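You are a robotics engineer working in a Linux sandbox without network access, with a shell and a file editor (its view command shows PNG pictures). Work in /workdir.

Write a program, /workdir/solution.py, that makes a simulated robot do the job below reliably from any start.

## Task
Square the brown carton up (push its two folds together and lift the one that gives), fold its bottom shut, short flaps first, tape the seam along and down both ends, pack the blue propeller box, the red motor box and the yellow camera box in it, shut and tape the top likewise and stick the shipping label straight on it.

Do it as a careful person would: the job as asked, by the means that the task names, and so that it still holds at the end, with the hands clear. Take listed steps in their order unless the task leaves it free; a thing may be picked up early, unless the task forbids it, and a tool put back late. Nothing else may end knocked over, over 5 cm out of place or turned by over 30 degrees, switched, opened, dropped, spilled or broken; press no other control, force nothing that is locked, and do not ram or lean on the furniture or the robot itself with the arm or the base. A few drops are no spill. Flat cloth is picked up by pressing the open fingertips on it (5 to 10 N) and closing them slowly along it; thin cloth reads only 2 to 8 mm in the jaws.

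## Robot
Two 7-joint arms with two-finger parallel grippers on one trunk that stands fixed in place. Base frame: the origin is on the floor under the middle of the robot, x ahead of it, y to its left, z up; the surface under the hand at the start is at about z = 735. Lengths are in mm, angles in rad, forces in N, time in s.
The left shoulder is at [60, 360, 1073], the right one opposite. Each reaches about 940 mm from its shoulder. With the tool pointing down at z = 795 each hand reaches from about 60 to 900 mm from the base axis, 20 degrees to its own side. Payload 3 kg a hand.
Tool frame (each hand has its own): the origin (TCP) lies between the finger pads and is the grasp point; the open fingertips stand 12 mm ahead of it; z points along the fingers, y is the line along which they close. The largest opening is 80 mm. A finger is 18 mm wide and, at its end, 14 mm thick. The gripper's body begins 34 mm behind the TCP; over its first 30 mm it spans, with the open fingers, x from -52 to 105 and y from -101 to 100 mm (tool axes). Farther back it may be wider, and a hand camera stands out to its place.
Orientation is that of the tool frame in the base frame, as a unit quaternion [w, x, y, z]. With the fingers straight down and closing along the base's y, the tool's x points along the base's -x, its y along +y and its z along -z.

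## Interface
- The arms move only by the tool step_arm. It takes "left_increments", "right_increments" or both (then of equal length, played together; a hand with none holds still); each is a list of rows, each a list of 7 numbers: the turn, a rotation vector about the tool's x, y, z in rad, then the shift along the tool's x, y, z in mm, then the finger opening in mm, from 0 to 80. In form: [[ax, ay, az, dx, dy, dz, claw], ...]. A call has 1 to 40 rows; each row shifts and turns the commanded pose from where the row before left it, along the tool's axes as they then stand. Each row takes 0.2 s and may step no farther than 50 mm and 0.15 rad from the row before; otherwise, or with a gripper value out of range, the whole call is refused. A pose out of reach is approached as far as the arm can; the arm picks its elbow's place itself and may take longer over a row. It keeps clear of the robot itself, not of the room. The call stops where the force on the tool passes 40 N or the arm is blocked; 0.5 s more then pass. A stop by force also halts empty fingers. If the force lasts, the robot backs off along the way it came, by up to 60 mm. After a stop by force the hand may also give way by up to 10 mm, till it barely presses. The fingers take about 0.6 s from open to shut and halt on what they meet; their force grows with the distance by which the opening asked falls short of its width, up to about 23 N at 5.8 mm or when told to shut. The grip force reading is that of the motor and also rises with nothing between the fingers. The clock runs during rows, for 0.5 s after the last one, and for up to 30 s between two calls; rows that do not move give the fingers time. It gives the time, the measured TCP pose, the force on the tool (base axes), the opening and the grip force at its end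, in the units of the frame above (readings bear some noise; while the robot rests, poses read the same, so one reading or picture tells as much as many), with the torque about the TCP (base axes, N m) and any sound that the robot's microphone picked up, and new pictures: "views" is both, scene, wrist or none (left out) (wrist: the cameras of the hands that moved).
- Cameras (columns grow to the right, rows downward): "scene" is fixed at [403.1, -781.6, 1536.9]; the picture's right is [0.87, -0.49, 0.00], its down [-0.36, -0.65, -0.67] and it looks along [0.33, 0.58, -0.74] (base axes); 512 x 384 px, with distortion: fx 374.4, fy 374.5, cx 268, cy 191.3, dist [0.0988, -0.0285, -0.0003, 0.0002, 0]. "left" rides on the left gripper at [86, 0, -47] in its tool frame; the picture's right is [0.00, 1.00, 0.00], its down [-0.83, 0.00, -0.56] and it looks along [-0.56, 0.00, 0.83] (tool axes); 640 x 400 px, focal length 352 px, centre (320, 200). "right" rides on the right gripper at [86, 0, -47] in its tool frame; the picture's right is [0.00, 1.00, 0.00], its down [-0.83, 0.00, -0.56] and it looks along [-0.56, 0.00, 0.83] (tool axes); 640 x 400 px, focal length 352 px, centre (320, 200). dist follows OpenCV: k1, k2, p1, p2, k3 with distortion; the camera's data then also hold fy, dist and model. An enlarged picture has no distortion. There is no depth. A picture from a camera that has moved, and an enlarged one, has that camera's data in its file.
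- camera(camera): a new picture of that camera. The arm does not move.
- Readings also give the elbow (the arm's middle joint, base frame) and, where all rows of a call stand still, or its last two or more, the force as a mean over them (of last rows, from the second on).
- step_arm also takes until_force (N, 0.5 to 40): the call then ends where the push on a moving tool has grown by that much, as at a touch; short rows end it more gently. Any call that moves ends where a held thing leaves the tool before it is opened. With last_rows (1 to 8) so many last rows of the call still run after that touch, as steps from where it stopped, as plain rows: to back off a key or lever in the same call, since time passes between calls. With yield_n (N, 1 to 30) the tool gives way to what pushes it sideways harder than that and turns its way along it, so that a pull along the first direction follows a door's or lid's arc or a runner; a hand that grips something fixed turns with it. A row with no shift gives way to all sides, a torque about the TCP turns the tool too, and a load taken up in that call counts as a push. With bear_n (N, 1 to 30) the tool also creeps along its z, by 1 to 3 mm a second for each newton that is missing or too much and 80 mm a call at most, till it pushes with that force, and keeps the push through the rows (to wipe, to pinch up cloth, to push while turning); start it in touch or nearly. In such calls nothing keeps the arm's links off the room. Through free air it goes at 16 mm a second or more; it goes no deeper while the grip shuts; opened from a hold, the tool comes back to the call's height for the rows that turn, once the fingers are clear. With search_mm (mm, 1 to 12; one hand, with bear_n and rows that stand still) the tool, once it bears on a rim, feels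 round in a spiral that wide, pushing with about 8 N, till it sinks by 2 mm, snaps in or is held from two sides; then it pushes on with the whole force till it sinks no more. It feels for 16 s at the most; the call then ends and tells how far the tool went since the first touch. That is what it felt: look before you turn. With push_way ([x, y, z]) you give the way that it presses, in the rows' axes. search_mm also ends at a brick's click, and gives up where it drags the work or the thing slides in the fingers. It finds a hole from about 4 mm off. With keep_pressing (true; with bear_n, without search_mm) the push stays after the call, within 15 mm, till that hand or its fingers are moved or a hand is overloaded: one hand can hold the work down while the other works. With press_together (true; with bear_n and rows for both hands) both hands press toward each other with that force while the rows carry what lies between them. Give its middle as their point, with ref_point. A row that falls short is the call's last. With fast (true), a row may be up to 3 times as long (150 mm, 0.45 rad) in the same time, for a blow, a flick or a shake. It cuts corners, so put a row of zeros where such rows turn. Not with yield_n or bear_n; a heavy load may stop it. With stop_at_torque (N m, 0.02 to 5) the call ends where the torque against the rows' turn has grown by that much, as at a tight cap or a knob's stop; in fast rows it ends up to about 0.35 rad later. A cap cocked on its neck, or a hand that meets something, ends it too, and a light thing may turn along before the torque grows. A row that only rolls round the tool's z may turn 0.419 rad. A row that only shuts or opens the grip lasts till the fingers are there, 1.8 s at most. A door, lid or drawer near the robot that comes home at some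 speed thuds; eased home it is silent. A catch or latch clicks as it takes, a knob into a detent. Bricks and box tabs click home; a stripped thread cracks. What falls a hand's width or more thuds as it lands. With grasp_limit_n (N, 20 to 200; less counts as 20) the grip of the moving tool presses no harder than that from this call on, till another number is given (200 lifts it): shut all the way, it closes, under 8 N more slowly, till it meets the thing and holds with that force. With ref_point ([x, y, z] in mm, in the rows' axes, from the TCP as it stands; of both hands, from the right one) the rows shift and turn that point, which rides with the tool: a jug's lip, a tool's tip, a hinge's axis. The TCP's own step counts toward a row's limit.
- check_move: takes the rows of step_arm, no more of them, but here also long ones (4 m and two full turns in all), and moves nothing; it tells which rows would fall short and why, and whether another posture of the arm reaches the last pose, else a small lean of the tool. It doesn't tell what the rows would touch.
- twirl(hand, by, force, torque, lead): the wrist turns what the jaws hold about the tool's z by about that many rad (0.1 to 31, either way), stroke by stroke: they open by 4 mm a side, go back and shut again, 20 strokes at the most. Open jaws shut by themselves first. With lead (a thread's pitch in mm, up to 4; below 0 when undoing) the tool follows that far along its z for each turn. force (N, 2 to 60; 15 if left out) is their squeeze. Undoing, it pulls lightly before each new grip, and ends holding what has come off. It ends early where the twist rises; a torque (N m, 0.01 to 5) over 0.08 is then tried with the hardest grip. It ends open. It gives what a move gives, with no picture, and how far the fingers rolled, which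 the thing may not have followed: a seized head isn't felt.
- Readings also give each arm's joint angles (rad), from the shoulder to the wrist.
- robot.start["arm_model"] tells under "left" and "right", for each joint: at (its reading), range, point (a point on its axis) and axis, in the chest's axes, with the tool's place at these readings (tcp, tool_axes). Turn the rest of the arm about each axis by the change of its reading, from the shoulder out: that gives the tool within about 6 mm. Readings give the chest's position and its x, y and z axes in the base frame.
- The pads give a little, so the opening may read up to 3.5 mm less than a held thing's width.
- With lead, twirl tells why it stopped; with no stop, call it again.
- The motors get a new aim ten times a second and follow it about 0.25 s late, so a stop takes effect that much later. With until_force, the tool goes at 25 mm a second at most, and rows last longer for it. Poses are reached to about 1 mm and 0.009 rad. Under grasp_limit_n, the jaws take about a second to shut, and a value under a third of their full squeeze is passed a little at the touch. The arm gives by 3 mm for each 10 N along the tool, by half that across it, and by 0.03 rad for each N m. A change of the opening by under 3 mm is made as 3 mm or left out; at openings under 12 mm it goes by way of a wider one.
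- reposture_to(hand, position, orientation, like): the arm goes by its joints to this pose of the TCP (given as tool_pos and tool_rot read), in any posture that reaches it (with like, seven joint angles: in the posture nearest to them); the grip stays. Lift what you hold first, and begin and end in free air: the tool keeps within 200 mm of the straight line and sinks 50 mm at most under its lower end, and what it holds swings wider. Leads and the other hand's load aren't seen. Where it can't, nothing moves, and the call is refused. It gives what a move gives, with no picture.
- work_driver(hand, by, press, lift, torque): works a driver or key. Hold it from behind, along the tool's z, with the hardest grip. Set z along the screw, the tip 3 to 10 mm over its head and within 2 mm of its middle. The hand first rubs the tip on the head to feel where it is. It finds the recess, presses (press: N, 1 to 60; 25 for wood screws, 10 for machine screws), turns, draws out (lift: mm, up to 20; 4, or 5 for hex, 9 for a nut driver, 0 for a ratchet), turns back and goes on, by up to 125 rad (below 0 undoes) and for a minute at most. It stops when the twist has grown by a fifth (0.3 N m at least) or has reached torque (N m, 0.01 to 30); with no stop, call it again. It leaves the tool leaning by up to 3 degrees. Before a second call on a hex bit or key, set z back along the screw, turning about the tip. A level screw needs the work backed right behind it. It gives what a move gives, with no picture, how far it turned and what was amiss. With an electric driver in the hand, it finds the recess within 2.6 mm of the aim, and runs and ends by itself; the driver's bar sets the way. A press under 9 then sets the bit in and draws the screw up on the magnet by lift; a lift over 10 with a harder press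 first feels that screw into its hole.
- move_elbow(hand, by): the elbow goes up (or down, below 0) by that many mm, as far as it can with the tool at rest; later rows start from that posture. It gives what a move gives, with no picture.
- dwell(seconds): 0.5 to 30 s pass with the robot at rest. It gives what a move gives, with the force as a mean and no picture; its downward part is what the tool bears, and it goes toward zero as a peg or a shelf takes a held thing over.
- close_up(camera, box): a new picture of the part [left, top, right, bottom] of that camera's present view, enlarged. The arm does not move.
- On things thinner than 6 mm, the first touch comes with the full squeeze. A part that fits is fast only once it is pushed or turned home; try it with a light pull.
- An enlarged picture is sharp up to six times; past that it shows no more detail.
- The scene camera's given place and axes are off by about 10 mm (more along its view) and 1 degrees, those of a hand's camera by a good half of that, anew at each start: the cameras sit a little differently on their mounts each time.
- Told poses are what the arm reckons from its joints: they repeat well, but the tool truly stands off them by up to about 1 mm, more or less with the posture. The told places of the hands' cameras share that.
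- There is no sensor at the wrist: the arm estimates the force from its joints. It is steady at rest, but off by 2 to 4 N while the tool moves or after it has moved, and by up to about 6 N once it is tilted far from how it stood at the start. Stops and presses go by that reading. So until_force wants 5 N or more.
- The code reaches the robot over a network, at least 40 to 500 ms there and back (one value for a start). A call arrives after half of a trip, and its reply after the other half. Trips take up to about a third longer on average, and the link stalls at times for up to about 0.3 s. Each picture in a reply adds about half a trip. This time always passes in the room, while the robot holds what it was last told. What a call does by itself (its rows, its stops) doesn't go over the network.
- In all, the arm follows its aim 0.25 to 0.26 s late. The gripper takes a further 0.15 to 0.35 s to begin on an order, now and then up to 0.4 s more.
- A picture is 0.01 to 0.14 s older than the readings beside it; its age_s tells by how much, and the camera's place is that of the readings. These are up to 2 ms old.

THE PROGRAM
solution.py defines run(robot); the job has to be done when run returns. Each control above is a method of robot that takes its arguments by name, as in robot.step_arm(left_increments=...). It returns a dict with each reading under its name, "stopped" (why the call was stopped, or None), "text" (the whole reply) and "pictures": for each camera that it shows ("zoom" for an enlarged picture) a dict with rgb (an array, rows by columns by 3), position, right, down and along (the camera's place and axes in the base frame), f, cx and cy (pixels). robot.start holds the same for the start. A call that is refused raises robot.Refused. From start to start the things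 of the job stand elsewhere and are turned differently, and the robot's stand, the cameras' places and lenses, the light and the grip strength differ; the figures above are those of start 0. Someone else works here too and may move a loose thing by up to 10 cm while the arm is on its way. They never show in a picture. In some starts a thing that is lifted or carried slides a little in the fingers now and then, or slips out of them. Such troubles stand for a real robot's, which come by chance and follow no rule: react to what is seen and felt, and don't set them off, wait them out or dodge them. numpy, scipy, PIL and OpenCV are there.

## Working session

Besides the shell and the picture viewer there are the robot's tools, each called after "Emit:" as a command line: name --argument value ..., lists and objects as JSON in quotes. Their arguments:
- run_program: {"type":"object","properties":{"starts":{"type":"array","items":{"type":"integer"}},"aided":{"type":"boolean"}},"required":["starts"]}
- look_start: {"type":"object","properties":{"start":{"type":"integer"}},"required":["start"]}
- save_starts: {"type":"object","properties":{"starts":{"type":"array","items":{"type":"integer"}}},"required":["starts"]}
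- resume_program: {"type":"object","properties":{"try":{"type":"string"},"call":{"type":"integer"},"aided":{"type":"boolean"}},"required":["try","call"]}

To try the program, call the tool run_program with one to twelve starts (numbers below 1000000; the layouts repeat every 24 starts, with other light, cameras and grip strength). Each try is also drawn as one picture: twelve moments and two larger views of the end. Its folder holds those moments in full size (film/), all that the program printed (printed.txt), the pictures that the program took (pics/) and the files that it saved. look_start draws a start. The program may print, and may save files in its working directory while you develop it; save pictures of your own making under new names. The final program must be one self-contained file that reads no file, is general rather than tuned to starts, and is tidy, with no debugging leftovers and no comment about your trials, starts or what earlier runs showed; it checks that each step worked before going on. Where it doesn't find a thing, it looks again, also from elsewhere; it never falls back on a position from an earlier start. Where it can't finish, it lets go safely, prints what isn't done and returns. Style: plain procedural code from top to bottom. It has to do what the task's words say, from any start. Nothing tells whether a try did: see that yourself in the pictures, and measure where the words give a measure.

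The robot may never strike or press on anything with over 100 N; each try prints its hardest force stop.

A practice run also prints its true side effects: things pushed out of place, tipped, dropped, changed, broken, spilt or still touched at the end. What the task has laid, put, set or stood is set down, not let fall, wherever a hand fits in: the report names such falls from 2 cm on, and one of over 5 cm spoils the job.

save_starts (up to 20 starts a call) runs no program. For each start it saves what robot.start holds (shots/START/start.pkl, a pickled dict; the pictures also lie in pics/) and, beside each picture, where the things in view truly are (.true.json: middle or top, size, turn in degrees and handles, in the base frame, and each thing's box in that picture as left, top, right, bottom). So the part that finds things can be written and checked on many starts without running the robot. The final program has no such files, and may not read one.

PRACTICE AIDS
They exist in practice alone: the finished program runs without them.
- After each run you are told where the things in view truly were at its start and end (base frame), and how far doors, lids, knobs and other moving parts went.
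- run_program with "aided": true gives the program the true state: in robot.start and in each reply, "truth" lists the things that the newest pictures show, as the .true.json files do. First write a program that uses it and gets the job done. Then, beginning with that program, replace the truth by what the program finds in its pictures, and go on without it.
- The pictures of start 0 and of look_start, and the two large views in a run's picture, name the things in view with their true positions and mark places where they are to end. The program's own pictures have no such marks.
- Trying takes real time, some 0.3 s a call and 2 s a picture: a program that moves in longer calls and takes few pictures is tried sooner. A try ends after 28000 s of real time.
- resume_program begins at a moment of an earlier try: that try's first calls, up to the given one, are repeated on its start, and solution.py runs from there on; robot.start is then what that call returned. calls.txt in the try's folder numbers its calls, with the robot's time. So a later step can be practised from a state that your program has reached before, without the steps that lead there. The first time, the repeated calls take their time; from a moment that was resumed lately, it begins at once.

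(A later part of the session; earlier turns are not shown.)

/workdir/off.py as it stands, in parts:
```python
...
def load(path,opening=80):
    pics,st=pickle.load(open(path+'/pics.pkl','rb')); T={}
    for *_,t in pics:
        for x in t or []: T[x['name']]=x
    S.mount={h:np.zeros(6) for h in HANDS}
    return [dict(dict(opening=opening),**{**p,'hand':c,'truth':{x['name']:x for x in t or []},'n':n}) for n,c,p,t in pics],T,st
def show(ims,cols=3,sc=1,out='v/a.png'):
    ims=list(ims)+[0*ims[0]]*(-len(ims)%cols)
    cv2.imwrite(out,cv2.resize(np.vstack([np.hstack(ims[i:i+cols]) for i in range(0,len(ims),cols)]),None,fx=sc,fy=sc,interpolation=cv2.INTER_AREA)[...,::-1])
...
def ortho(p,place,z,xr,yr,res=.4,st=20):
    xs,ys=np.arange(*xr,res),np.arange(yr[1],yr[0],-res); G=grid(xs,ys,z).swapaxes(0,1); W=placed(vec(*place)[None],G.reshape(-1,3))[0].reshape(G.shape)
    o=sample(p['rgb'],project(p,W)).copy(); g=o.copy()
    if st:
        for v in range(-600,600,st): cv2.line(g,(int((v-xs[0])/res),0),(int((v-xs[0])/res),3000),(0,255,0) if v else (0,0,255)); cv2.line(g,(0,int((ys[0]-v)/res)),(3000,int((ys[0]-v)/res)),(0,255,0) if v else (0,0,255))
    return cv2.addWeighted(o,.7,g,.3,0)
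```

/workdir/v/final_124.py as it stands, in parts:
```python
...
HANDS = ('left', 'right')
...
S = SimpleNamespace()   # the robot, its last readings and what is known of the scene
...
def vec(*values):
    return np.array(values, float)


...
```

View /workdir/v/m2.png

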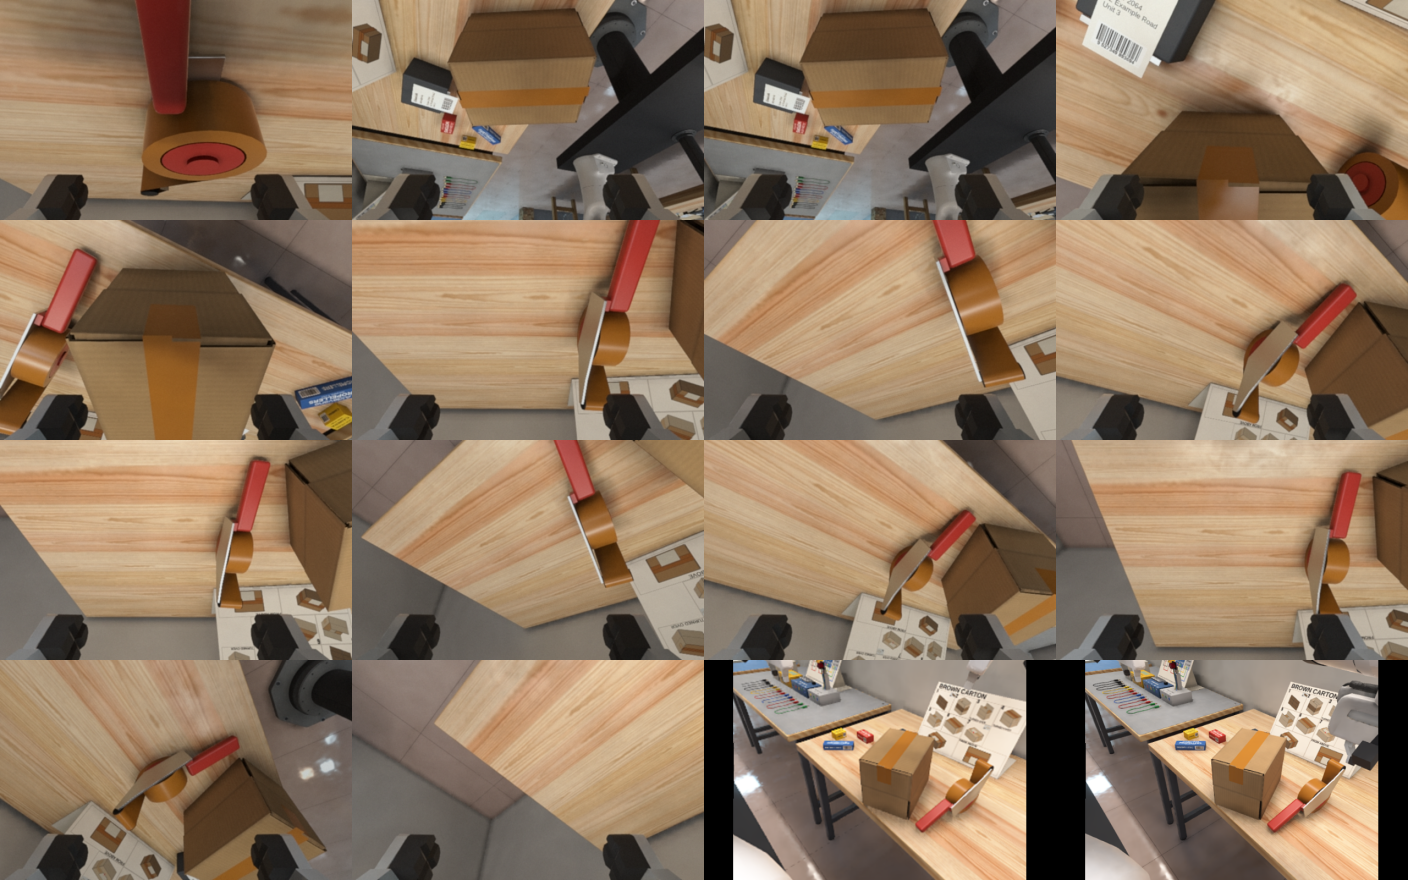

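```bash
cd /workdir
cat runs/124_start118/pics/135_right.json; cat > g_off.py <<'E'
from off import *
import json
from PIL import Image
S.mount={h:np.zeros(6) for h in HANDS}
def pic(run,n):
    j=json.load(open('runs/%s/pics/%03d_right.json'%(run,n))); 
    return dict(rgb=np.array(Image.open('runs/%s/pics/%03d_right.png'%(run,n)).convert('RGB')),hand='right',opening=80,n=n,run=run,**{k:vec(*j[k]) for k in('position','right','down','along')},f=j.get('f',352),cx=j.get('cx',320),cy=j.get('cy',200))
def last(run,k):
    ns=[int(f.split('/')[-1][:3]) for f in sorted(glob.glob('runs/%s/pics/*_right.png'%run))]
    return [pic(run,n) for n in ns[-k:]]
E
python3 - <<'E'
from g_off import *
P=[p for p in last('124_start118',12) if p['n'] in(135,143,151,153,149)]
print([p['n'] for p in P])
show([ortho(p,(860,-200,-90),793,(-220,220),(-130,130),.7) for p in P[:4]],2,out='v/a.png')
E
```

```text
[]cat: runs/124_start118/pics/135_right.json: No such file or directory
Traceback (most recent call last):
  File "<stdin>", line 4, in <module>
  File "/workdir/off.py", line 11, in show
    ims=list(ims)+[0*ims[0]]*(-len(ims)%cols)
                     ~~~^^^
IndexError: list index out of range
```

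```bash
cd /workdir && cmp solution.py v/final_124.py && echo same && wc -l solution.py && cat src/6seal.py
```

```text
same
1828 solution.py

# ---------------------------------------------------------------- shutting and taping

SIDES = {'left': 1, 'right': -1}


def on_long_flap(hand, top, angle, arm, pitch, face=1):
    """Shut fingertips on the outer (or, with face -1, inner) face of the long flap on the hand's side."""
    middle, _, left = axes(S.carton, top - 2)
    out = left * SIDES[hand]
    normal = face * (out * cos(angle) + Z * sin(angle))
    point = middle + out * 86.5 + arm * (Z * cos(angle) - out * sin(angle)) + 2 * normal
    azimuth = min(S.carton[2], 12) - 90 if hand == 'left' else S.carton[2] + 90
    return touching(point, normal, pointing(azimuth, pitch))


def reach_across(goals, height, posture='across'):
    """Bring both hands from their own sides to their goals, with the left arm in a posture that suits."""
    middle, _, left = axes(S.carton, height)
    reposture((np.minimum(middle + left * 210, (660, 400, height)), *goals['left'][1:]), POSTURES[posture])
    travel(over=height - 60, **goals)


def sweep(paths):
    """Push both long flaps along these paths; after a jam, start over a little farther along the carton."""
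    for aside in (0, 8, -8):
        by = axes(S.carton)[1] * aside
        with suppress(Blocked):
            return move(**{hand: [shifted(stop, by) for stop in path] for hand, path in paths.items()}, step=10)
    raise Trouble('a long flap jammed')


def short_flaps_are_down(top, spread):
    """Look into the carton: folded short flaps are much lighter than the gap between them."""
    look_at_carton(top - 20, standing_edges(top, spread))
    picture = photograph('right')
    points = placed(S.carton[None], grid(vec(-54, 54, -26, 26), np.arange(40, 70, 3.), top - 4).reshape(-1, 3))[0]
    light = sample(shades(picture).mean(2), project(picture, points)).reshape(4, -1).mean(1)
    return min(light[:2] - light[2:]) > .27


def fold_long_flaps(top, spread):
    """Crease both long flaps from the sides, right down, so that they spring back no more than half way."""
    def arcs(*angles):
        return {hand: [on_long_flap(hand, top, angle, 58, 32) for angle in angles] for hand in HANDS}

    if not short_flaps_are_down(top, spread):
        raise Trouble('the short flaps did not stay down')
    reach_across({hand: back_off(path[0], 45) for hand, path in arcs(-spread - 12).items()}, top + 190)
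    move(**arcs(-spread - 12), step=15)
    sweep(arcs(*np.linspace(-spread, 85, 9)))
    move(**{hand: [shifted(path[0], -Z * 13)] for hand, path in arcs(85).items()}, step=4)
    move(**{hand: path + [back_off(path[-1], 70)] for hand, path in arcs(65, 40).items()}, step=15)


def hold_shut(top):
    """Press both long flaps shut near one end with the left hand's open fingers, and see where the seam lies."""
    def pressing(z, opening):
        middle, ahead, _ = axes(S.carton, top + z + 12)
        return middle - ahead * 85, rot(Z, S.carton[2]) @ DOWN, opening

    travel(over=top + 110, right=viewpoint(vec(*S.carton[:2], top - 20), 400, S.carton[2] + 90, 15))
    reposture(shifted(pressing(140, 80), axes(S.carton)[2] * 110), POSTURES['down'])
    for attempt in range(3):
        look_at_carton(top - 20, standing_edges(top, -42), shut_edges(top), here=True)
        go('left', pressing(130, 80), pressing(80, 80))
        go('left', pressing(30, 80), pressing(22, 40), step=6)
        if not go('left', pressing(-9, 40), step=6, until_force=35) and pose('left')[0][2] < top + 16:
            return look_at_carton(top - 20, shut_edges(top), here=True)
        go('left', pressing(130, 40), step=20)
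    raise Trouble('the long flaps would not go shut')


def on_gun(middle, u, w, opening=0):
    """The right hand's grip on the tape gun whose nose points along u and whose roll stands out along w.

    The hand leans back so far that the handle's end bears on it and the heavy nose cannot droop.
    """
    return middle - u * 40 - w * 17, rot(w, -18.5) @ frame(-np.cross(u, w), -u), opening


def rolling(point, ahead, tilt, lean=0):
    """The grip that puts the gun's roller at a point, nose down, its handle tilted back from 'ahead' and leant left."""
    up = rot(ahead, -lean) @ Z
    u, w = ahead * sin(tilt) - up * cos(tilt), ahead * cos(tilt) + up * sin(tilt)
    return on_gun(point - u * 141.5 + w * 50.5, u, w)


def at_gun_rest(place, opening=0):
    return on_gun(*axes(place, 764), opening)


def look_for_gun():
    """Look where the gun was last, and then over the right of the table."""
    views = around(vec(*S.gun[:2], 780) - X * 40, 330, lean=12)
    views += [viewpoint(vec(S.edge + 200, y, TABLE), 480, spin) for y, spin in ((-550, 0), (-350, 60), (-750, -45))]
    S.gun = seek('right', 'the tape gun', find_gun, views)


def room_at_gun(p, R, opening):
    """How well the right hand and forearm clear the carton in a pose, and how well the arm reaches that pose."""
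    twist = wrap(lean_and_spin(R)[1] - bearing(p - SHOULDER['right']) - 45)
    forearm = p - R @ Z * 207 + grid(vec(-190, -140, -90, -40), vec(0, 65, 130), -65).reshape(-1, 3)
    clearance = gap(np.vstack([p + hand_points(opening) @ R.T, forearm]), [(S.carton, 125, 92, S.top + 10)])
    return min(clearance - 4, 715 - stretch('right', p, R), 140 - abs(twist))


def draw_gun_home():
    """Press the fingertips on the hub or the handle of a gun that cannot be taken as it lies, and slide it home."""
    def pressing(share, spot, opening, spin, lean):
        place = S.gun + vec(*S.gun_home[:2] - S.gun[:2], np.clip(wrap(S.gun_home[2] - S.gun[2]), -70, 70)) * share
        point = placed(place[None], spot[None])[0, 0]
        outward = np.cross(Z, unit((point - SHOULDER['right']) * (1, 1, 0)))
        return *touching(point, Z, rot(outward, -lean) @ rot(Z, spin + place[2]) @ DOWN)[:2], opening

    shares = np.linspace(0, 1, 7)
    holds = [(vec(35, 10, 792), 40, spin) for spin in range(0, 360, 15)]
    holds += [(vec(-80, -17.5, 780.5), 30, spin) for spin in (-90, 90)]
    ways = [[pressing(share, *hold, lean) for share in shares] for hold in holds for lean in (0, 15)]
    way = max(ways, key=lambda way: min(room_at_gun(*way[0]), 0) * 9 + min(20, *(room_at_gun(*stop) for stop in way)))
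    if room_at_gun(*way[0]) < -3:
        raise Trouble('the tape gun is out of reach')
    travel(over=S.top + 60, right=shifted(way[0], Z * 30))
    go('right', way[0], step=6)
    go('right', *way[:1] * 4, *way, step=8, bear_n=14)
    S.aim['right'] = pose('right')
    go('right', shifted(S.aim['right'], Z * 40))


def take_gun():
    """Pick the gun up by its handle; False if the hand does not get at it where it lies."""
    for attempt in range(4):
        if room_at_gun(*at_gun_rest(S.gun, 80)) < 0:
            return False
        travel(over=900, right=shifted(at_gun_rest(S.gun, 80), Z * 75))
        if confirm_gun(photograph('right')):
            with suppress(Blocked):
                go('right', shifted(at_gun_rest(S.gun, 60), Z * 40))
                if not go('right', at_gun_rest(S.gun, 60), step=12, until_force=12) and 18 < grip('right', 0) < 26:
                    go('right', shifted(at_gun_rest(S.gun), Z * 45), step=15)
                    return True
            grip('right', 60)
            go('right', shifted(S.aim['right'], Z * 100))
            look_for_gun()
            return False
        look_for_gun()
    raise Trouble('the tape gun could not be picked up')


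def put_gun_back():
    S.gun = S.gun_home
    place = at_gun_rest(S.gun)
    go('right', *swing('right', S.aim['right'], shifted(place, Z * 45)),
       *[shifted(place, Z * z) for z in (20, 13, 7, 3, 1)])
    grip('right', 60)
    go('right', shifted(S.aim['right'], Z * 130))


def steadying(place, top):
    """The left hand's open fingertips on the shut carton, beside the seam and clear of the gun at the near end."""
    middle, ahead, left = axes(place, top)
    return *touching(middle + ahead * 30 + left * 34, Z, rot(Z, place[2] - 90) @ rot(Y, -14) @ DOWN)[:2], 80


def tape_seam(top):
    """Roll tape up the far end, along the seam and down the near end, and cut it."""
    middle, ahead, left = axes(S.carton, top)

    def roller(x, z, tilt, y=0, lean=0):
        nose = ahead * sin(tilt) - Z * cos(tilt)
        return rolling(middle + ahead * x + left * y + Z * z + nose * deeper, ahead, tilt, lean)

    end, deeper = 123.3, 0
    far, near = (-53, -60) if top == BOTTOM else (-48, -49)     # how far down the ends the roller goes
    go('right', roller(end, 815 - top, 42, -300, 22), roller(end + 30, far, 22, -155, 4), roller(end + 30, far, 8),
       *[roller(end + out, far, 8) for out in (22, 16, 12, 8, 4, 0, -3, -5, -5)])
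    go('right', roller(end - 9, -25, 8), roller(end - 10, -5, 8), step=4)
    go('right', roller(end - 10, 8, 8), roller(end - 10, 19, 8),
       roller(end - 24, 19, 8), roller(end - 24, 7, 8), step=4)
    for _ in range(2):      # the arm gives by 6.5 mm when the roller presses as it should
        deeper += 6.5 - (pose('right')[0] - S.aim['right'][0])[2]
        go('right', roller(end - 24, 7, 8), step=4)
    go('right', roller(end - 55, 7, 8), step=6)
    holder = steadying(S.carton, top)
    go('left', shifted(S.aim['left'], Z * 18), shifted(S.aim['left'], Z * 35 - ahead * 20 + left * 40),
       shifted(S.aim['left'], Z * 50 + left * 230), step=25)
    go('right', roller(40, 6, 12), roller(-13, 6, 25), roller(-63, 6, 40),
       roller(20 - end, 5, 50), roller(10 - end, 5, 55), step=8)
    travel(over=top + 70, left=shifted(holder, Z * 15))
    go('left', shifted(holder, -Z * 10), step=5)
    go('right', roller(-end - 10, 5, 60), roller(-end - 14, 0, 70), roller(-end - 14, -8, 85), step=5, turn=4)
    go('right', roller(-end + 1, -8, 85), roller(-end + 1, -8, 85), step=4)
    go('right', roller(-end + 1, near, 85), step=5)
    go('right', roller(-end - 4, near, 60), roller(-end - 4, near, 38), step=10, turn=4)
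    away = [(-end - 30, near, 44), (-end - 36, near + 10, 40, -160), (20, 815 - top, 42, -300, 22)]
    move(right=[roller(*stop) for stop in away] + [shifted(at_gun_rest(S.gun_home), Z * 45)],
         left=[shifted(holder, Z * z + left * y) for z, y in ((-10, 0), (30, 0), (90, 200))])


def taping_place():
    """Where the carton will stand: on the table, clear of its neighbours and within reach of both hands."""
    needs = [grid(np.linspace(-125, 125, 11), vec(-95, 100), TABLE), grid(vec(125, 160), vec(-35, 0, 35), TABLE),
             grid(np.linspace(-102, 102, 7), vec(130, 170, 210), TABLE), grid(vec(-45, 45), vec(250, 300, 350), TABLE)]
    points = np.vstack([need.reshape(-1, 3) for need in needs])     # the carton, the gun's nose and the left hand

    def margins(place):
        middle, ahead, _ = axes(place, BOTTOM)
        p, R, _ = rolling(middle - ahead * 137, ahead, 80)
        return vec(place[0] - S.edge - 100, S.edge + 200 - place[0], place[1] - S.gun[1] - 290,
                   gap(placed(place[None], points)[0], [feeder()]) - 10,
                   np.linalg.norm(p - 207 * R[:, 2] - SHOULDER['right']) - 265,
                   800 - reach('right', *rolling(middle + ahead * 160, ahead, 8)[:2]),
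                   770 - reach('left', *steadying(place, BOTTOM)[:2]))

    places = np.stack(np.meshgrid(np.arange(580, 700, 6.), np.arange(-210, -80, 10.), np.arange(0, 29, 4.)), -1)
    return min(places.reshape(-1, 3),
               key=lambda place: np.exp(-margins(place) / 8).sum() + abs(place[2]) / 100 + abs(place[1] + 130) / 300)


def shows_tape(picture, origin, along, across, stretch):
    """Whether the middle of a face differs in colour from its sides all along a stretch."""
    points = origin + np.arange(*stretch, 6)[:, None, None] * along + vec(-40, -11, 11, 40)[:, None] * across
    colours = sample(cv2.GaussianBlur(shades(picture), (0, 0), 1.2), project(picture, points))
    contrast = np.linalg.norm(colours[:, 1:3].mean(1) - colours[:, ::3].mean(1), axis=1)
    return np.sum(contrast < .07) < 2


def tape_seen(top):
    """Whether there is tape on the seam, on the far end and on the near end."""
    travel(over=top + 130, left=REST['left'], right=viewpoint(vec(*S.carton[:2], top - 20), 400, S.carton[2] + 90, 15))
    look_at_carton(top - 20, standing_edges(top, -42), shut_edges(top), here=True)
    middle, ahead, left = axes(S.carton, top)
    taped = [shows_tape(photograph('right'), middle, ahead, left, (-114, 115))]
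    for end, spin, lean in ((1, 180, 18), (-1, 0, 0)):
        R = rot(Z, S.carton[2] + spin) @ rot(Y, lean) @ DOWN
        travel(over=top + 110, right=(middle + ahead * end * 225 + Z * 130 - R @ vec(86, 0, -47), R, 80))
        taped.append(shows_tape(photograph('right'), middle + ahead * end * 123, -Z, left, (9, 52)))
    return taped


def slide_back():
    """Slide the upright, shut carton back to its place if the gun has pushed it away."""
    for attempt in range(3):
        way = S.standing - S.carton
        if np.linalg.norm(way[:2]) < 10 and abs(way[2]) < 4:
            return
        drag(S.standing, vec(0, 0, TOP + 3), 90)
        look_at_carton(TOP - 20, shut_edges(TOP))


def free_right_hand():
    """After a mishap, put the gun back if it is still held; if it has slipped, it lies somewhere below the hand."""
    with suppress(Slipped):
        if S.claw['right'] == 0 and grip('right', 0) > 15:
            go('right', shifted(S.aim['right'], Z * 60))
            travel(over=S.top + 190, right=shifted(at_gun_rest(S.gun_home), Z * 45))
            return put_gun_back()
    S.gun = vec(*(pose('right')[0] - pose('right')[1] @ X * 40)[:2], S.gun[2])
    grip('right', 80)


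def tape(top):
    """Hold the long flaps shut and tape them, until the tape is seen to lie as it should."""
    S.top = top
    for attempt in range(5):
        hold_shut(top)
        look_for_gun()
        if S.gun_home is None:      # a gun at the limit of the arm's reach goes back a little nearer
            nearer = np.clip(stretch('right', *at_gun_rest(S.gun)[:2]) - 703, 0, 35)
            S.gun_home = S.gun + unit((SHOULDER['right'] - S.gun) * (1, 1, 0)) * nearer
        try:
            if take_gun():
                tape_seam(top)
                put_gun_back()
            else:
                draw_gun_home()
                continue
        except (Slipped, Blocked, OutOfReach):
            free_right_hand()
        seam, *ends = tape_seen(top)
        tidy_gun()
        if seam and all(ends):
            return
        if seam and any(ends) and top == TOP:
            slide_back()
    raise Trouble('the tape did not take')


def tidy_gun():
    """See that the gun lies where it was found."""
    for attempt in range(7):
        look_for_gun()
        if np.linalg.norm(S.gun[:2] - S.gun_home[:2]) < 20 and abs(wrap(S.gun[2] - S.gun_home[2])) < 12:
            return
        try:
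            if take_gun():
                put_gun_back()
            else:
                draw_gun_home()
        except (Slipped, Blocked):
            free_right_hand()
    raise Trouble('the tape gun could not be put back')
```

```bash
cd /workdir && cat src/1core.py src/2see.py
```

```text
"""Erect a carton, pack three boxes in it, tape it shut and label it.

Lengths are in mm and angles in degrees. A pose is (position, rotation matrix), and a waypoint
is a pose with an optional finger opening. A place on the table is (x, y, yaw).
"""
from contextlib import suppress
from types import SimpleNamespace

import cv2
import numpy as np
from scipy.optimize import least_squares
from scipy.spatial.transform import Rotation

X, Y, Z = np.eye(3)
HANDS = ('left', 'right')
SHOULDER = {'left': np.array([60., 360., 1073.]), 'right': np.array([60., -360., 1073.])}
TABLE = 735.
SAFE = 1090.            # a fingertip at this height clears everything on the table

S = SimpleNamespace()   # the robot, its last readings and what is known of the scene


class Trouble(Exception):
    """A step did not work."""


class OutOfReach(Trouble):
    """An arm could not follow its path."""


class Blocked(Trouble):
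    """A move ran into something."""


class Slipped(Trouble):
    """What a hand held has left it."""


# ---------------------------------------------------------------- geometry

def vec(*values):
    return np.array(values, float)


def unit(v):
    return np.asarray(v, float) / np.linalg.norm(v)


def sin(angle):
    return np.sin(np.radians(angle))


def cos(angle):
    return np.cos(np.radians(angle))


def wrap(angle, period=360):
    return (angle + period / 2) % period - period / 2


def bearing(v):
    return np.degrees(np.arctan2(v[1], v[0]))


def rot(axis, angle):
    return Rotation.from_rotvec(unit(axis) * np.radians(angle)).as_matrix()


def frame(z, x):
    """The tool's orientation with its fingers along z and its camera side toward x."""
    z = unit(z)
    x = unit(x - z * (x @ z))
    return np.column_stack([x, np.cross(z, x), z])


DOWN = frame(-Z, -X)


def pointing(azimuth, pitch, roll=0):
    """The hand points toward the azimuth and down by the pitch; unrolled, its camera is on top."""
    return rot(Z, azimuth) @ rot(Y, pitch) @ rot(X, roll) @ frame(X, Z)


def axes(place, z=TABLE):
    """The origin, forward axis and left axis of a place."""
    return vec(place[0], place[1], z), rot(Z, place[2]) @ X, rot(Z, place[2]) @ Y


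def shifted(waypoint, by):
    return (waypoint[0] + by, *waypoint[1:])


def back_off(waypoint, distance):
    return shifted(waypoint, -waypoint[1][:, 2] * distance)


def touching(point, normal, R):
    """The waypoint at which the shut fingertips just touch a surface, their middle over this point."""
    return point + normal * (np.abs(normal @ R) @ vec(9, 14, 0)) - R[:, 2] * 12, R, 0


# ---------------------------------------------------------------- motion

def pose(hand):
    w, x, y, z = S.now[hand + '_tool_rot']
    return vec(*S.now[hand + '_tool_pos']), Rotation.from_quat([x, y, z, w]).as_matrix()


def force(hand):
    return vec(*S.now[hand + '_contact_force'])


def width(hand):
    return S.now[hand + '_grip_width']


def move(step=45, turn=8, **options):
    """Take the hands named in the options through their waypoints, side by side."""
    paths = {hand: options.pop(hand) for hand in HANDS if hand in options}
    rows = {hand: [] for hand in paths}
    for i in range(max(map(len, paths.values()))):
        goals = {hand: path[min(i, len(path) - 1)] for hand, path in paths.items()}
        turns = {hand: Rotation.from_matrix(S.aim[hand][1].T @ goals[hand][1]).as_rotvec() for hand in paths}
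        count = int(np.ceil(max(max(np.linalg.norm(goals[hand][0] - S.aim[hand][0]) / step,
                                    np.degrees(np.linalg.norm(turns[hand])) / turn, 1) for hand in paths)))
        for hand, goal in goals.items():
            p, R = S.aim[hand]
            if len(goal) > 2:
                S.claw[hand] = goal[2]
            for k in range(count):
                now = R @ Rotation.from_rotvec(turns[hand] * k / count).as_matrix()
                row = [*turns[hand] / count, *now.T @ (goal[0] - p) / count, S.claw[hand]]
                rows[hand].append([float(v) for v in row])
            S.aim[hand] = goal[:2]
    for i in range(0, max(map(len, rows.values())), 40):
        S.now = S.robot.step_arm(**{hand + '_increments': r[i:i + 40] for hand, r in rows.items()}, **options)
        if S.now['stopped'] or 'short' in S.now['text']:
            for hand in paths:
                S.aim[hand] = pose(hand)
            if 'left the tool' in S.now['text']:
                raise Slipped('a thing slipped out of the fingers')
            if 'until_force' in options and S.now['stopped']:
                return True
            if S.now['stopped']:
                raise Blocked('a hand ran into something')
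            raise OutOfReach('a pose is out of reach')
    return False


def go(hand, *waypoints, **options):
    return move(**{hand: waypoints}, **options)


def grip(hand, opening, **options):
    """Set the fingers, give them time, and tell how wide they stand."""
    go(hand, *[(*S.aim[hand], opening)] * 3, **options)
    return width(hand)


def lean_and_spin(R):
    """Split an orientation into a lean from straight down and a spin about the vertical."""
    axis = np.cross(-Z, R[:, 2])
    lean = axis / max(np.linalg.norm(axis), 1e-9) * np.arccos(np.clip(-R[2, 2], -1, 1))
    return lean, bearing(Rotation.from_rotvec(-lean).as_matrix() @ R @ DOWN.T @ X)


def swing(hand, start, goal):
    """Waypoints from one pose to another that turn the wrist the way its last joint allows."""
    side = 1 if hand == 'left' else -1
    ends = []
    for p, R in (start[:2], goal[:2]):
        lean, spin = lean_and_spin(R)
        middle = bearing(p - 207 * R[:, 2] - SHOULDER[hand]) - 45 * side
        ends.append(vec(*p, *lean, middle + wrap(spin - middle)))
    change = ends[1] - ends[0]
    count = int(max(abs(change[6]) / 24, np.linalg.norm(change[3:6]) / .4)) + 1
    steps = [ends[0] + change * k / count for k in range(1, count + 1)]
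    return [(s[:3], Rotation.from_rotvec(s[3:6]).as_matrix() @ rot(Z, s[6]) @ DOWN, *goal[2:]) for s in steps]


def stretch(hand, p, R):
    """How far an arm is stretched in a pose, up to the wrist, which stands 88 mm off the tool's axis."""
    x, y, z = (p - SHOULDER[hand]) @ R
    return np.hypot(z - 207, np.hypot(x, y) - 88)


def raised(hand, waypoint, height):
    """The waypoint lifted to a height, and drawn toward the shoulder if it would be out of reach there."""
    p, R = waypoint[:2]
    if p[2] >= height:
        return waypoint
    inward = unit((SHOULDER[hand] - p) * (1, 1, 0))
    back = next((d for d in range(0, 150, 5) if stretch(hand, vec(*p[:2], height) + inward * d, R) < 710), 0)
    return vec(*p[:2], height) + inward * back, *waypoint[1:]


def route(hand, goal, over):
    """Waypoints up to the height 'over', across and down to the goal."""
    up = raised(hand, S.aim[hand], over)
    return [up, *swing(hand, up, raised(hand, goal, over)), goal]


# Joint angles near which the left arm has room for each way of holding the hand, and the right arm leaves room for it.
POSTURES = {'down': [.4, .4, 0, 1.9, 0, 1, .6], 'level': [.9, .8, 0, 2.1, -2.3, 1.4, -.2],
            'edgewise': [.1, .1, .1, 2.3, -1.8, .4, .4], 'across': [.6, .7, -.1, 1.7, 1.4, .9, 1],
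            'across, rolled': [.9, .5, -.3, 1.9, 1.9, .7, -2.1], 'right elbow out': [0, .8, .45, 1.1, -.45, 1.35, -.7]}
REST = {'left': (vec(420, 300, SAFE), DOWN, 80), 'right': (vec(520, -520, SAFE), DOWN, 80)}


def reposture(goal, like, hand='left'):
    """Rise to the goal's height and take an arm there by its joints; if there is no way, try poses near by."""
    p, R = S.aim[hand]
    start = vec(*p[:2], max(p[2], goal[0][2]))
    x, y, z, w = Rotation.from_matrix(goal[1]).as_quat()
    for share, aside in ((0, (0, 0, 0)), (0, (35, 0, 25)), (.5, (35, 0, 25)), (1, (0, 0, 60)), (1, (70, 0, 90))):
        with suppress(OutOfReach, S.robot.Refused):
            go(hand, (start + (goal[0] + aside - start) * share, R, *goal[2:]))
            S.now = S.robot.reposture_to(hand=hand, position=[float(v) for v in goal[0] + aside],
                                         orientation=[float(v) for v in (w, x, y, z)], like=[float(v) for v in like])
            S.aim[hand] = pose(hand)
            if S.now['stopped']:
                raise Blocked('a hand ran into something')
            return go(hand, goal) if any(aside) else None
    go(hand, *swing(hand, S.aim[hand], goal))


def unwound(hand):
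    """The joint angles that undo a shoulder which has turned the long way round, or None if it has not."""
    q = S.now[hand + '_joint angles']
    if q[1] < 0 and abs(q[0]) > 1.7:
        return [q[0] - np.pi * np.sign(q[0]), -q[1], q[2] - np.pi * np.sign(q[2]), *q[3:]]


def arrive(hand, goal, over):
    """Finish a hand's journey, if it has not come to its goal or has come there with its shoulder wound up."""
    like = unwound(hand)
    if like:
        go(hand, *route(hand, REST[hand][:2], over))
        reposture((vec(*goal[0][:2], max(goal[0][2], over) + 45), *goal[1:]), like, hand)
    p, R = pose(hand)
    turned = np.degrees(Rotation.from_matrix(R.T @ goal[1]).magnitude())
    if np.linalg.norm(p - goal[0]) > 1.6 or turned > 2:
        S.aim[hand] = p, R
        go(hand, *route(hand, goal, over) if np.linalg.norm((p - goal[0])[:2]) > 10 or turned > 6 else [goal])


def travel(over=SAFE, **goals):
    """Bring hands through free air to their goals: together, or in turn if they hinder each other."""
    routes = {hand: route(hand, goal, over) for hand, goal in goals.items()}
    longest = max(map(len, routes.values()))
    with suppress(OutOfReach):
        move(**{hand: r[:-1] + r[-2:-1] * (longest - len(r)) + r[-1:] for hand, r in routes.items()})
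    try:
        for hand in goals:
            arrive(hand, goals[hand], over)
    except OutOfReach:
        if len(goals) == 1:
            raise
        for hand in reversed(goals):
            arrive(hand, goals[hand], over)


def rest(*hands):
    travel(**{hand: REST[hand] for hand in hands})


def begin(robot):
    S.robot, S.now = robot, robot.start
    S.gun_home, S.erect, S.carrying = None, False, False
    S.aim = {hand: pose(hand) for hand in HANDS}
    S.claw = {hand: 80 for hand in HANDS}
    S.mount = {hand: np.zeros(6) for hand in HANDS}


# ---------------------------------------------------------------- pictures

def photograph(hand):
    picture = S.robot.camera(camera=hand)['pictures'][hand]
    return dict(picture, hand=hand, opening=width(hand))


def camera(picture, mount=None):
    """The place and axes of the camera, corrected for how it sits on its mount."""
    mount = S.mount[picture['hand']] if mount is None else mount
    R = np.column_stack([picture['right'], picture['down'], picture['along']])
    return picture['position'] + R @ mount[:3], R @ Rotation.from_rotvec(np.radians(mount[3:])).as_matrix()


def project(picture, points):
    """Pixel columns and rows of points in the base frame."""
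    p, R = camera(picture)
    q = (points - p) @ R
    return q[..., :2] / np.maximum(q[..., 2:], 1e-3) * picture['f'] + vec(picture['cx'] - .5, picture['cy'] - .5)


def on_plane(picture, pixels, z, mount=None):
    """The points at height z that these pixels show."""
    p, R = camera(picture, mount)
    flat = (pixels - vec(picture['cx'] - .5, picture['cy'] - .5)) / picture['f']
    rays = np.concatenate([flat, np.ones_like(flat[..., :1])], -1) @ R.T
    return p + rays * ((z - p[2]) / rays[..., 2:])


def sample(image, pixels):
    """Values of an image between its pixels."""
    flat = pixels.reshape(-1, 2).astype(np.float32)
    padded = np.concatenate([flat, np.zeros((-len(flat) % 1000, 2), np.float32)]).reshape(-1, 1000, 2)
    values = cv2.remap(image, padded, None, cv2.INTER_LINEAR, borderMode=cv2.BORDER_REPLICATE)
    return values.reshape(-1, *image.shape[2:])[:len(flat)].reshape(*pixels.shape[:-1], *image.shape[2:])


def in_view(picture, pixels):
    """Which pixels lie in the picture and are not covered by the camera's own fingers."""
    u, v = pixels[..., 0], pixels[..., 1]
    rows, columns = picture['rgb'].shape[:2]
    aside = np.abs(u - picture['cx']) - 3.6 * picture['opening'] / 2
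    finger = (v > 280) & (aside > -25) & (aside < 90 + (v - 280))
    return (u > 2) & (v > 2) & (u < columns - 3) & (v < rows - 3) & ~finger


def grid(xs, ys, z):
    return np.stack(np.broadcast_arrays(xs[:, None], ys[None, :], z), -1)


def fingertip_marks(pictures):
    """The row of each open fingertip's top edge and the column of its inner side; it is dark in every view."""
    light = np.log(np.max([cv2.GaussianBlur(p['rgb'].astype(np.float32).max(2), (0, 0), .8) for p in pictures], 0) + 20)
    marks, middle = [], light.shape[1] // 2
    for side in (-1, 1):
        half = light[240:, middle:] if side > 0 else light[240:, middle - 1::-1]
        dark = (half < .6 * np.percentile(half, 1) + .4 * np.median(half[:, :80])).astype(np.uint8)
        _, patches, stats, _ = cv2.connectedComponentsWithStats(cv2.morphologyEx(dark, cv2.MORPH_OPEN, np.ones((9, 9))))
        pad = patches == 1 + np.argmax(stats[1:, cv2.CC_STAT_AREA])
        top = np.argmax(pad.sum(1) > 15)
        inner = np.argmax(pad[top:top + 45].sum(0) > 5)
        fall = np.maximum(-np.diff(half[top - 4:top + 5, inner + 16:inner + 36].mean(1)), 1e-6) ** 2
        marks += [240 + top + np.average(np.arange(-3., 5), weights=fall), middle - .5 + side * inner]
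    return vec(*marks)


# Those marks in the camera's axes.
FINGERTIPS = np.array([(-46, 32.5, 92), (-40, 38, 99.2), (46, 32.5, 92), (40, 38, 99.2)])


def table_matches(pictures):
    """For pairs of pictures, the pixels at which both show the same spots of the table's grain.

    With each spot goes a matrix that weighs an error by how well the grain pins it down in that direction.
    """
    size, half, search = 1.25, 14, 14
    floor = grid(np.arange(S.edge, S.edge + 430, size), np.arange(-880, S.end, size), TABLE)
    local = (floor - axes(S.carton)[0]) @ rot(Z, S.carton[2]) + Y * 85
    bare = (np.abs(local[..., 0]) > 150) | (np.abs(local[..., 1]) > 215)
    maps = []
    for picture in pictures:
        pixels = project(picture, floor)
        grey = np.log(sample(cv2.GaussianBlur(picture['rgb'].astype(np.float32).mean(2), (0, 0), .7), pixels) + 20)
        shown = in_view(picture, pixels).astype(np.uint8)
        seen = cv2.erode(shown * bare, np.ones((2 * half + 1,) * 2), borderValue=0)
        inside = cv2.erode(shown, np.ones((2 * (half + search) + 1,) * 2), borderValue=0)
        maps.append((cv2.GaussianBlur(grey, (0, 0), .8) - cv2.GaussianBlur(grey, (0, 0), 4), seen, inside))
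    pairs = []
    for i, j in zip(*np.triu_indices(len(pictures), 1)):
        (a, seen, _), (b, _, inside) = maps[i], maps[j]
        corners = cv2.goodFeaturesToTrack(np.clip(a, -.03, .03), 250, .002, 12, mask=seen & inside, blockSize=15)
        spots, weights = [], []
        for c, r in [] if corners is None else corners[:, 0].astype(int):
            reach = half + search
            match = cv2.matchTemplate(b[r - reach:r + reach + 1, c - reach:c + reach + 1],
                                      a[r - half:r + half + 1, c - half:c + half + 1], cv2.TM_CCOEFF_NORMED)
            m, n = np.unravel_index(match.argmax(), match.shape)
            if match.max() > .6 and 0 < min(m, n) and max(m, n) < 2 * search:
                top = match[m - 1:m + 2, n - 1:n + 2].astype(float)
                skew = np.diff(np.diff(top[::2, ::2], axis=0))[0, 0] / 4
                curve = -np.array([[np.diff(top[:, 1], 2)[0], skew], [skew, np.diff(top[1], 2)[0]]])
                sharpness, ways = np.linalg.eigh(curve)
                if sharpness[0] > 0:
                    peak = np.linalg.solve(curve, vec(top[2, 1] - top[0, 1], top[1, 2] - top[1, 0]) / 2)
                    spots.append([floor[r, c], floor[r, c] + size * vec(*vec(m, n) - search + peak, 0)])
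                    weights.append(np.sqrt(sharpness / sharpness[1])[:, None] * ways.T)
        if spots:
            ends = [(pictures[k], project(pictures[k], np.array(spots)[:, end])) for end, k in enumerate((i, j))]
            pairs.append((ends, np.array(weights)))
    return pairs


def calibrate(views):
    """Find how the cameras sit on their mounts, from their own fingertips and from the table's grain."""
    pairs = table_matches(views['left'] + views['right'])
    marks = {hand: fingertip_marks(views[hand]) for hand in HANDS}

    def misfit(mounts):
        mount = dict(zip(HANDS, mounts.reshape(2, 6)))
        gaps = []
        for ends, weights in pairs:
            first, second = (on_plane(p, pixels, TABLE, mount[p['hand']])[:, :2] for p, pixels in ends)
            gaps.append(np.einsum('nij,nj->ni', weights, first - second))
        for hand, m in mount.items():
            p, q = views[hand][0], (FINGERTIPS - m[:3]) @ Rotation.from_rotvec(np.radians(m[3:])).as_matrix()
            pixels = q[:, :2] / q[:, 2:] * p['f'] + vec(p['cx'] - .5, p['cy'] - .5)
            off = pixels[(0, 1, 2, 3), (1, 0, 1, 0)] - marks[hand]
            gaps += [np.outer([off[0] + off[2], 2 * off[1], 2 * off[3], 3 * (off[0] - off[2])], (.06, 0))]
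        return np.concatenate(gaps)

    mounts = np.zeros(12)
    for scale in (8, 5, 3, 2, 1.5, 1, 1, .7, .7):
        weights = 1 / (1 + np.sum(misfit(mounts) ** 2, 1, keepdims=True) / scale ** 2)
        weights[-8:] *= 40
        mounts = least_squares(lambda m: np.append(misfit(m) * weights, m * np.tile([.2] * 3 + [2] * 3, 2)),
                               mounts, max_nfev=3).x
    S.mount = dict(zip(HANDS, mounts.reshape(2, 6)))
```

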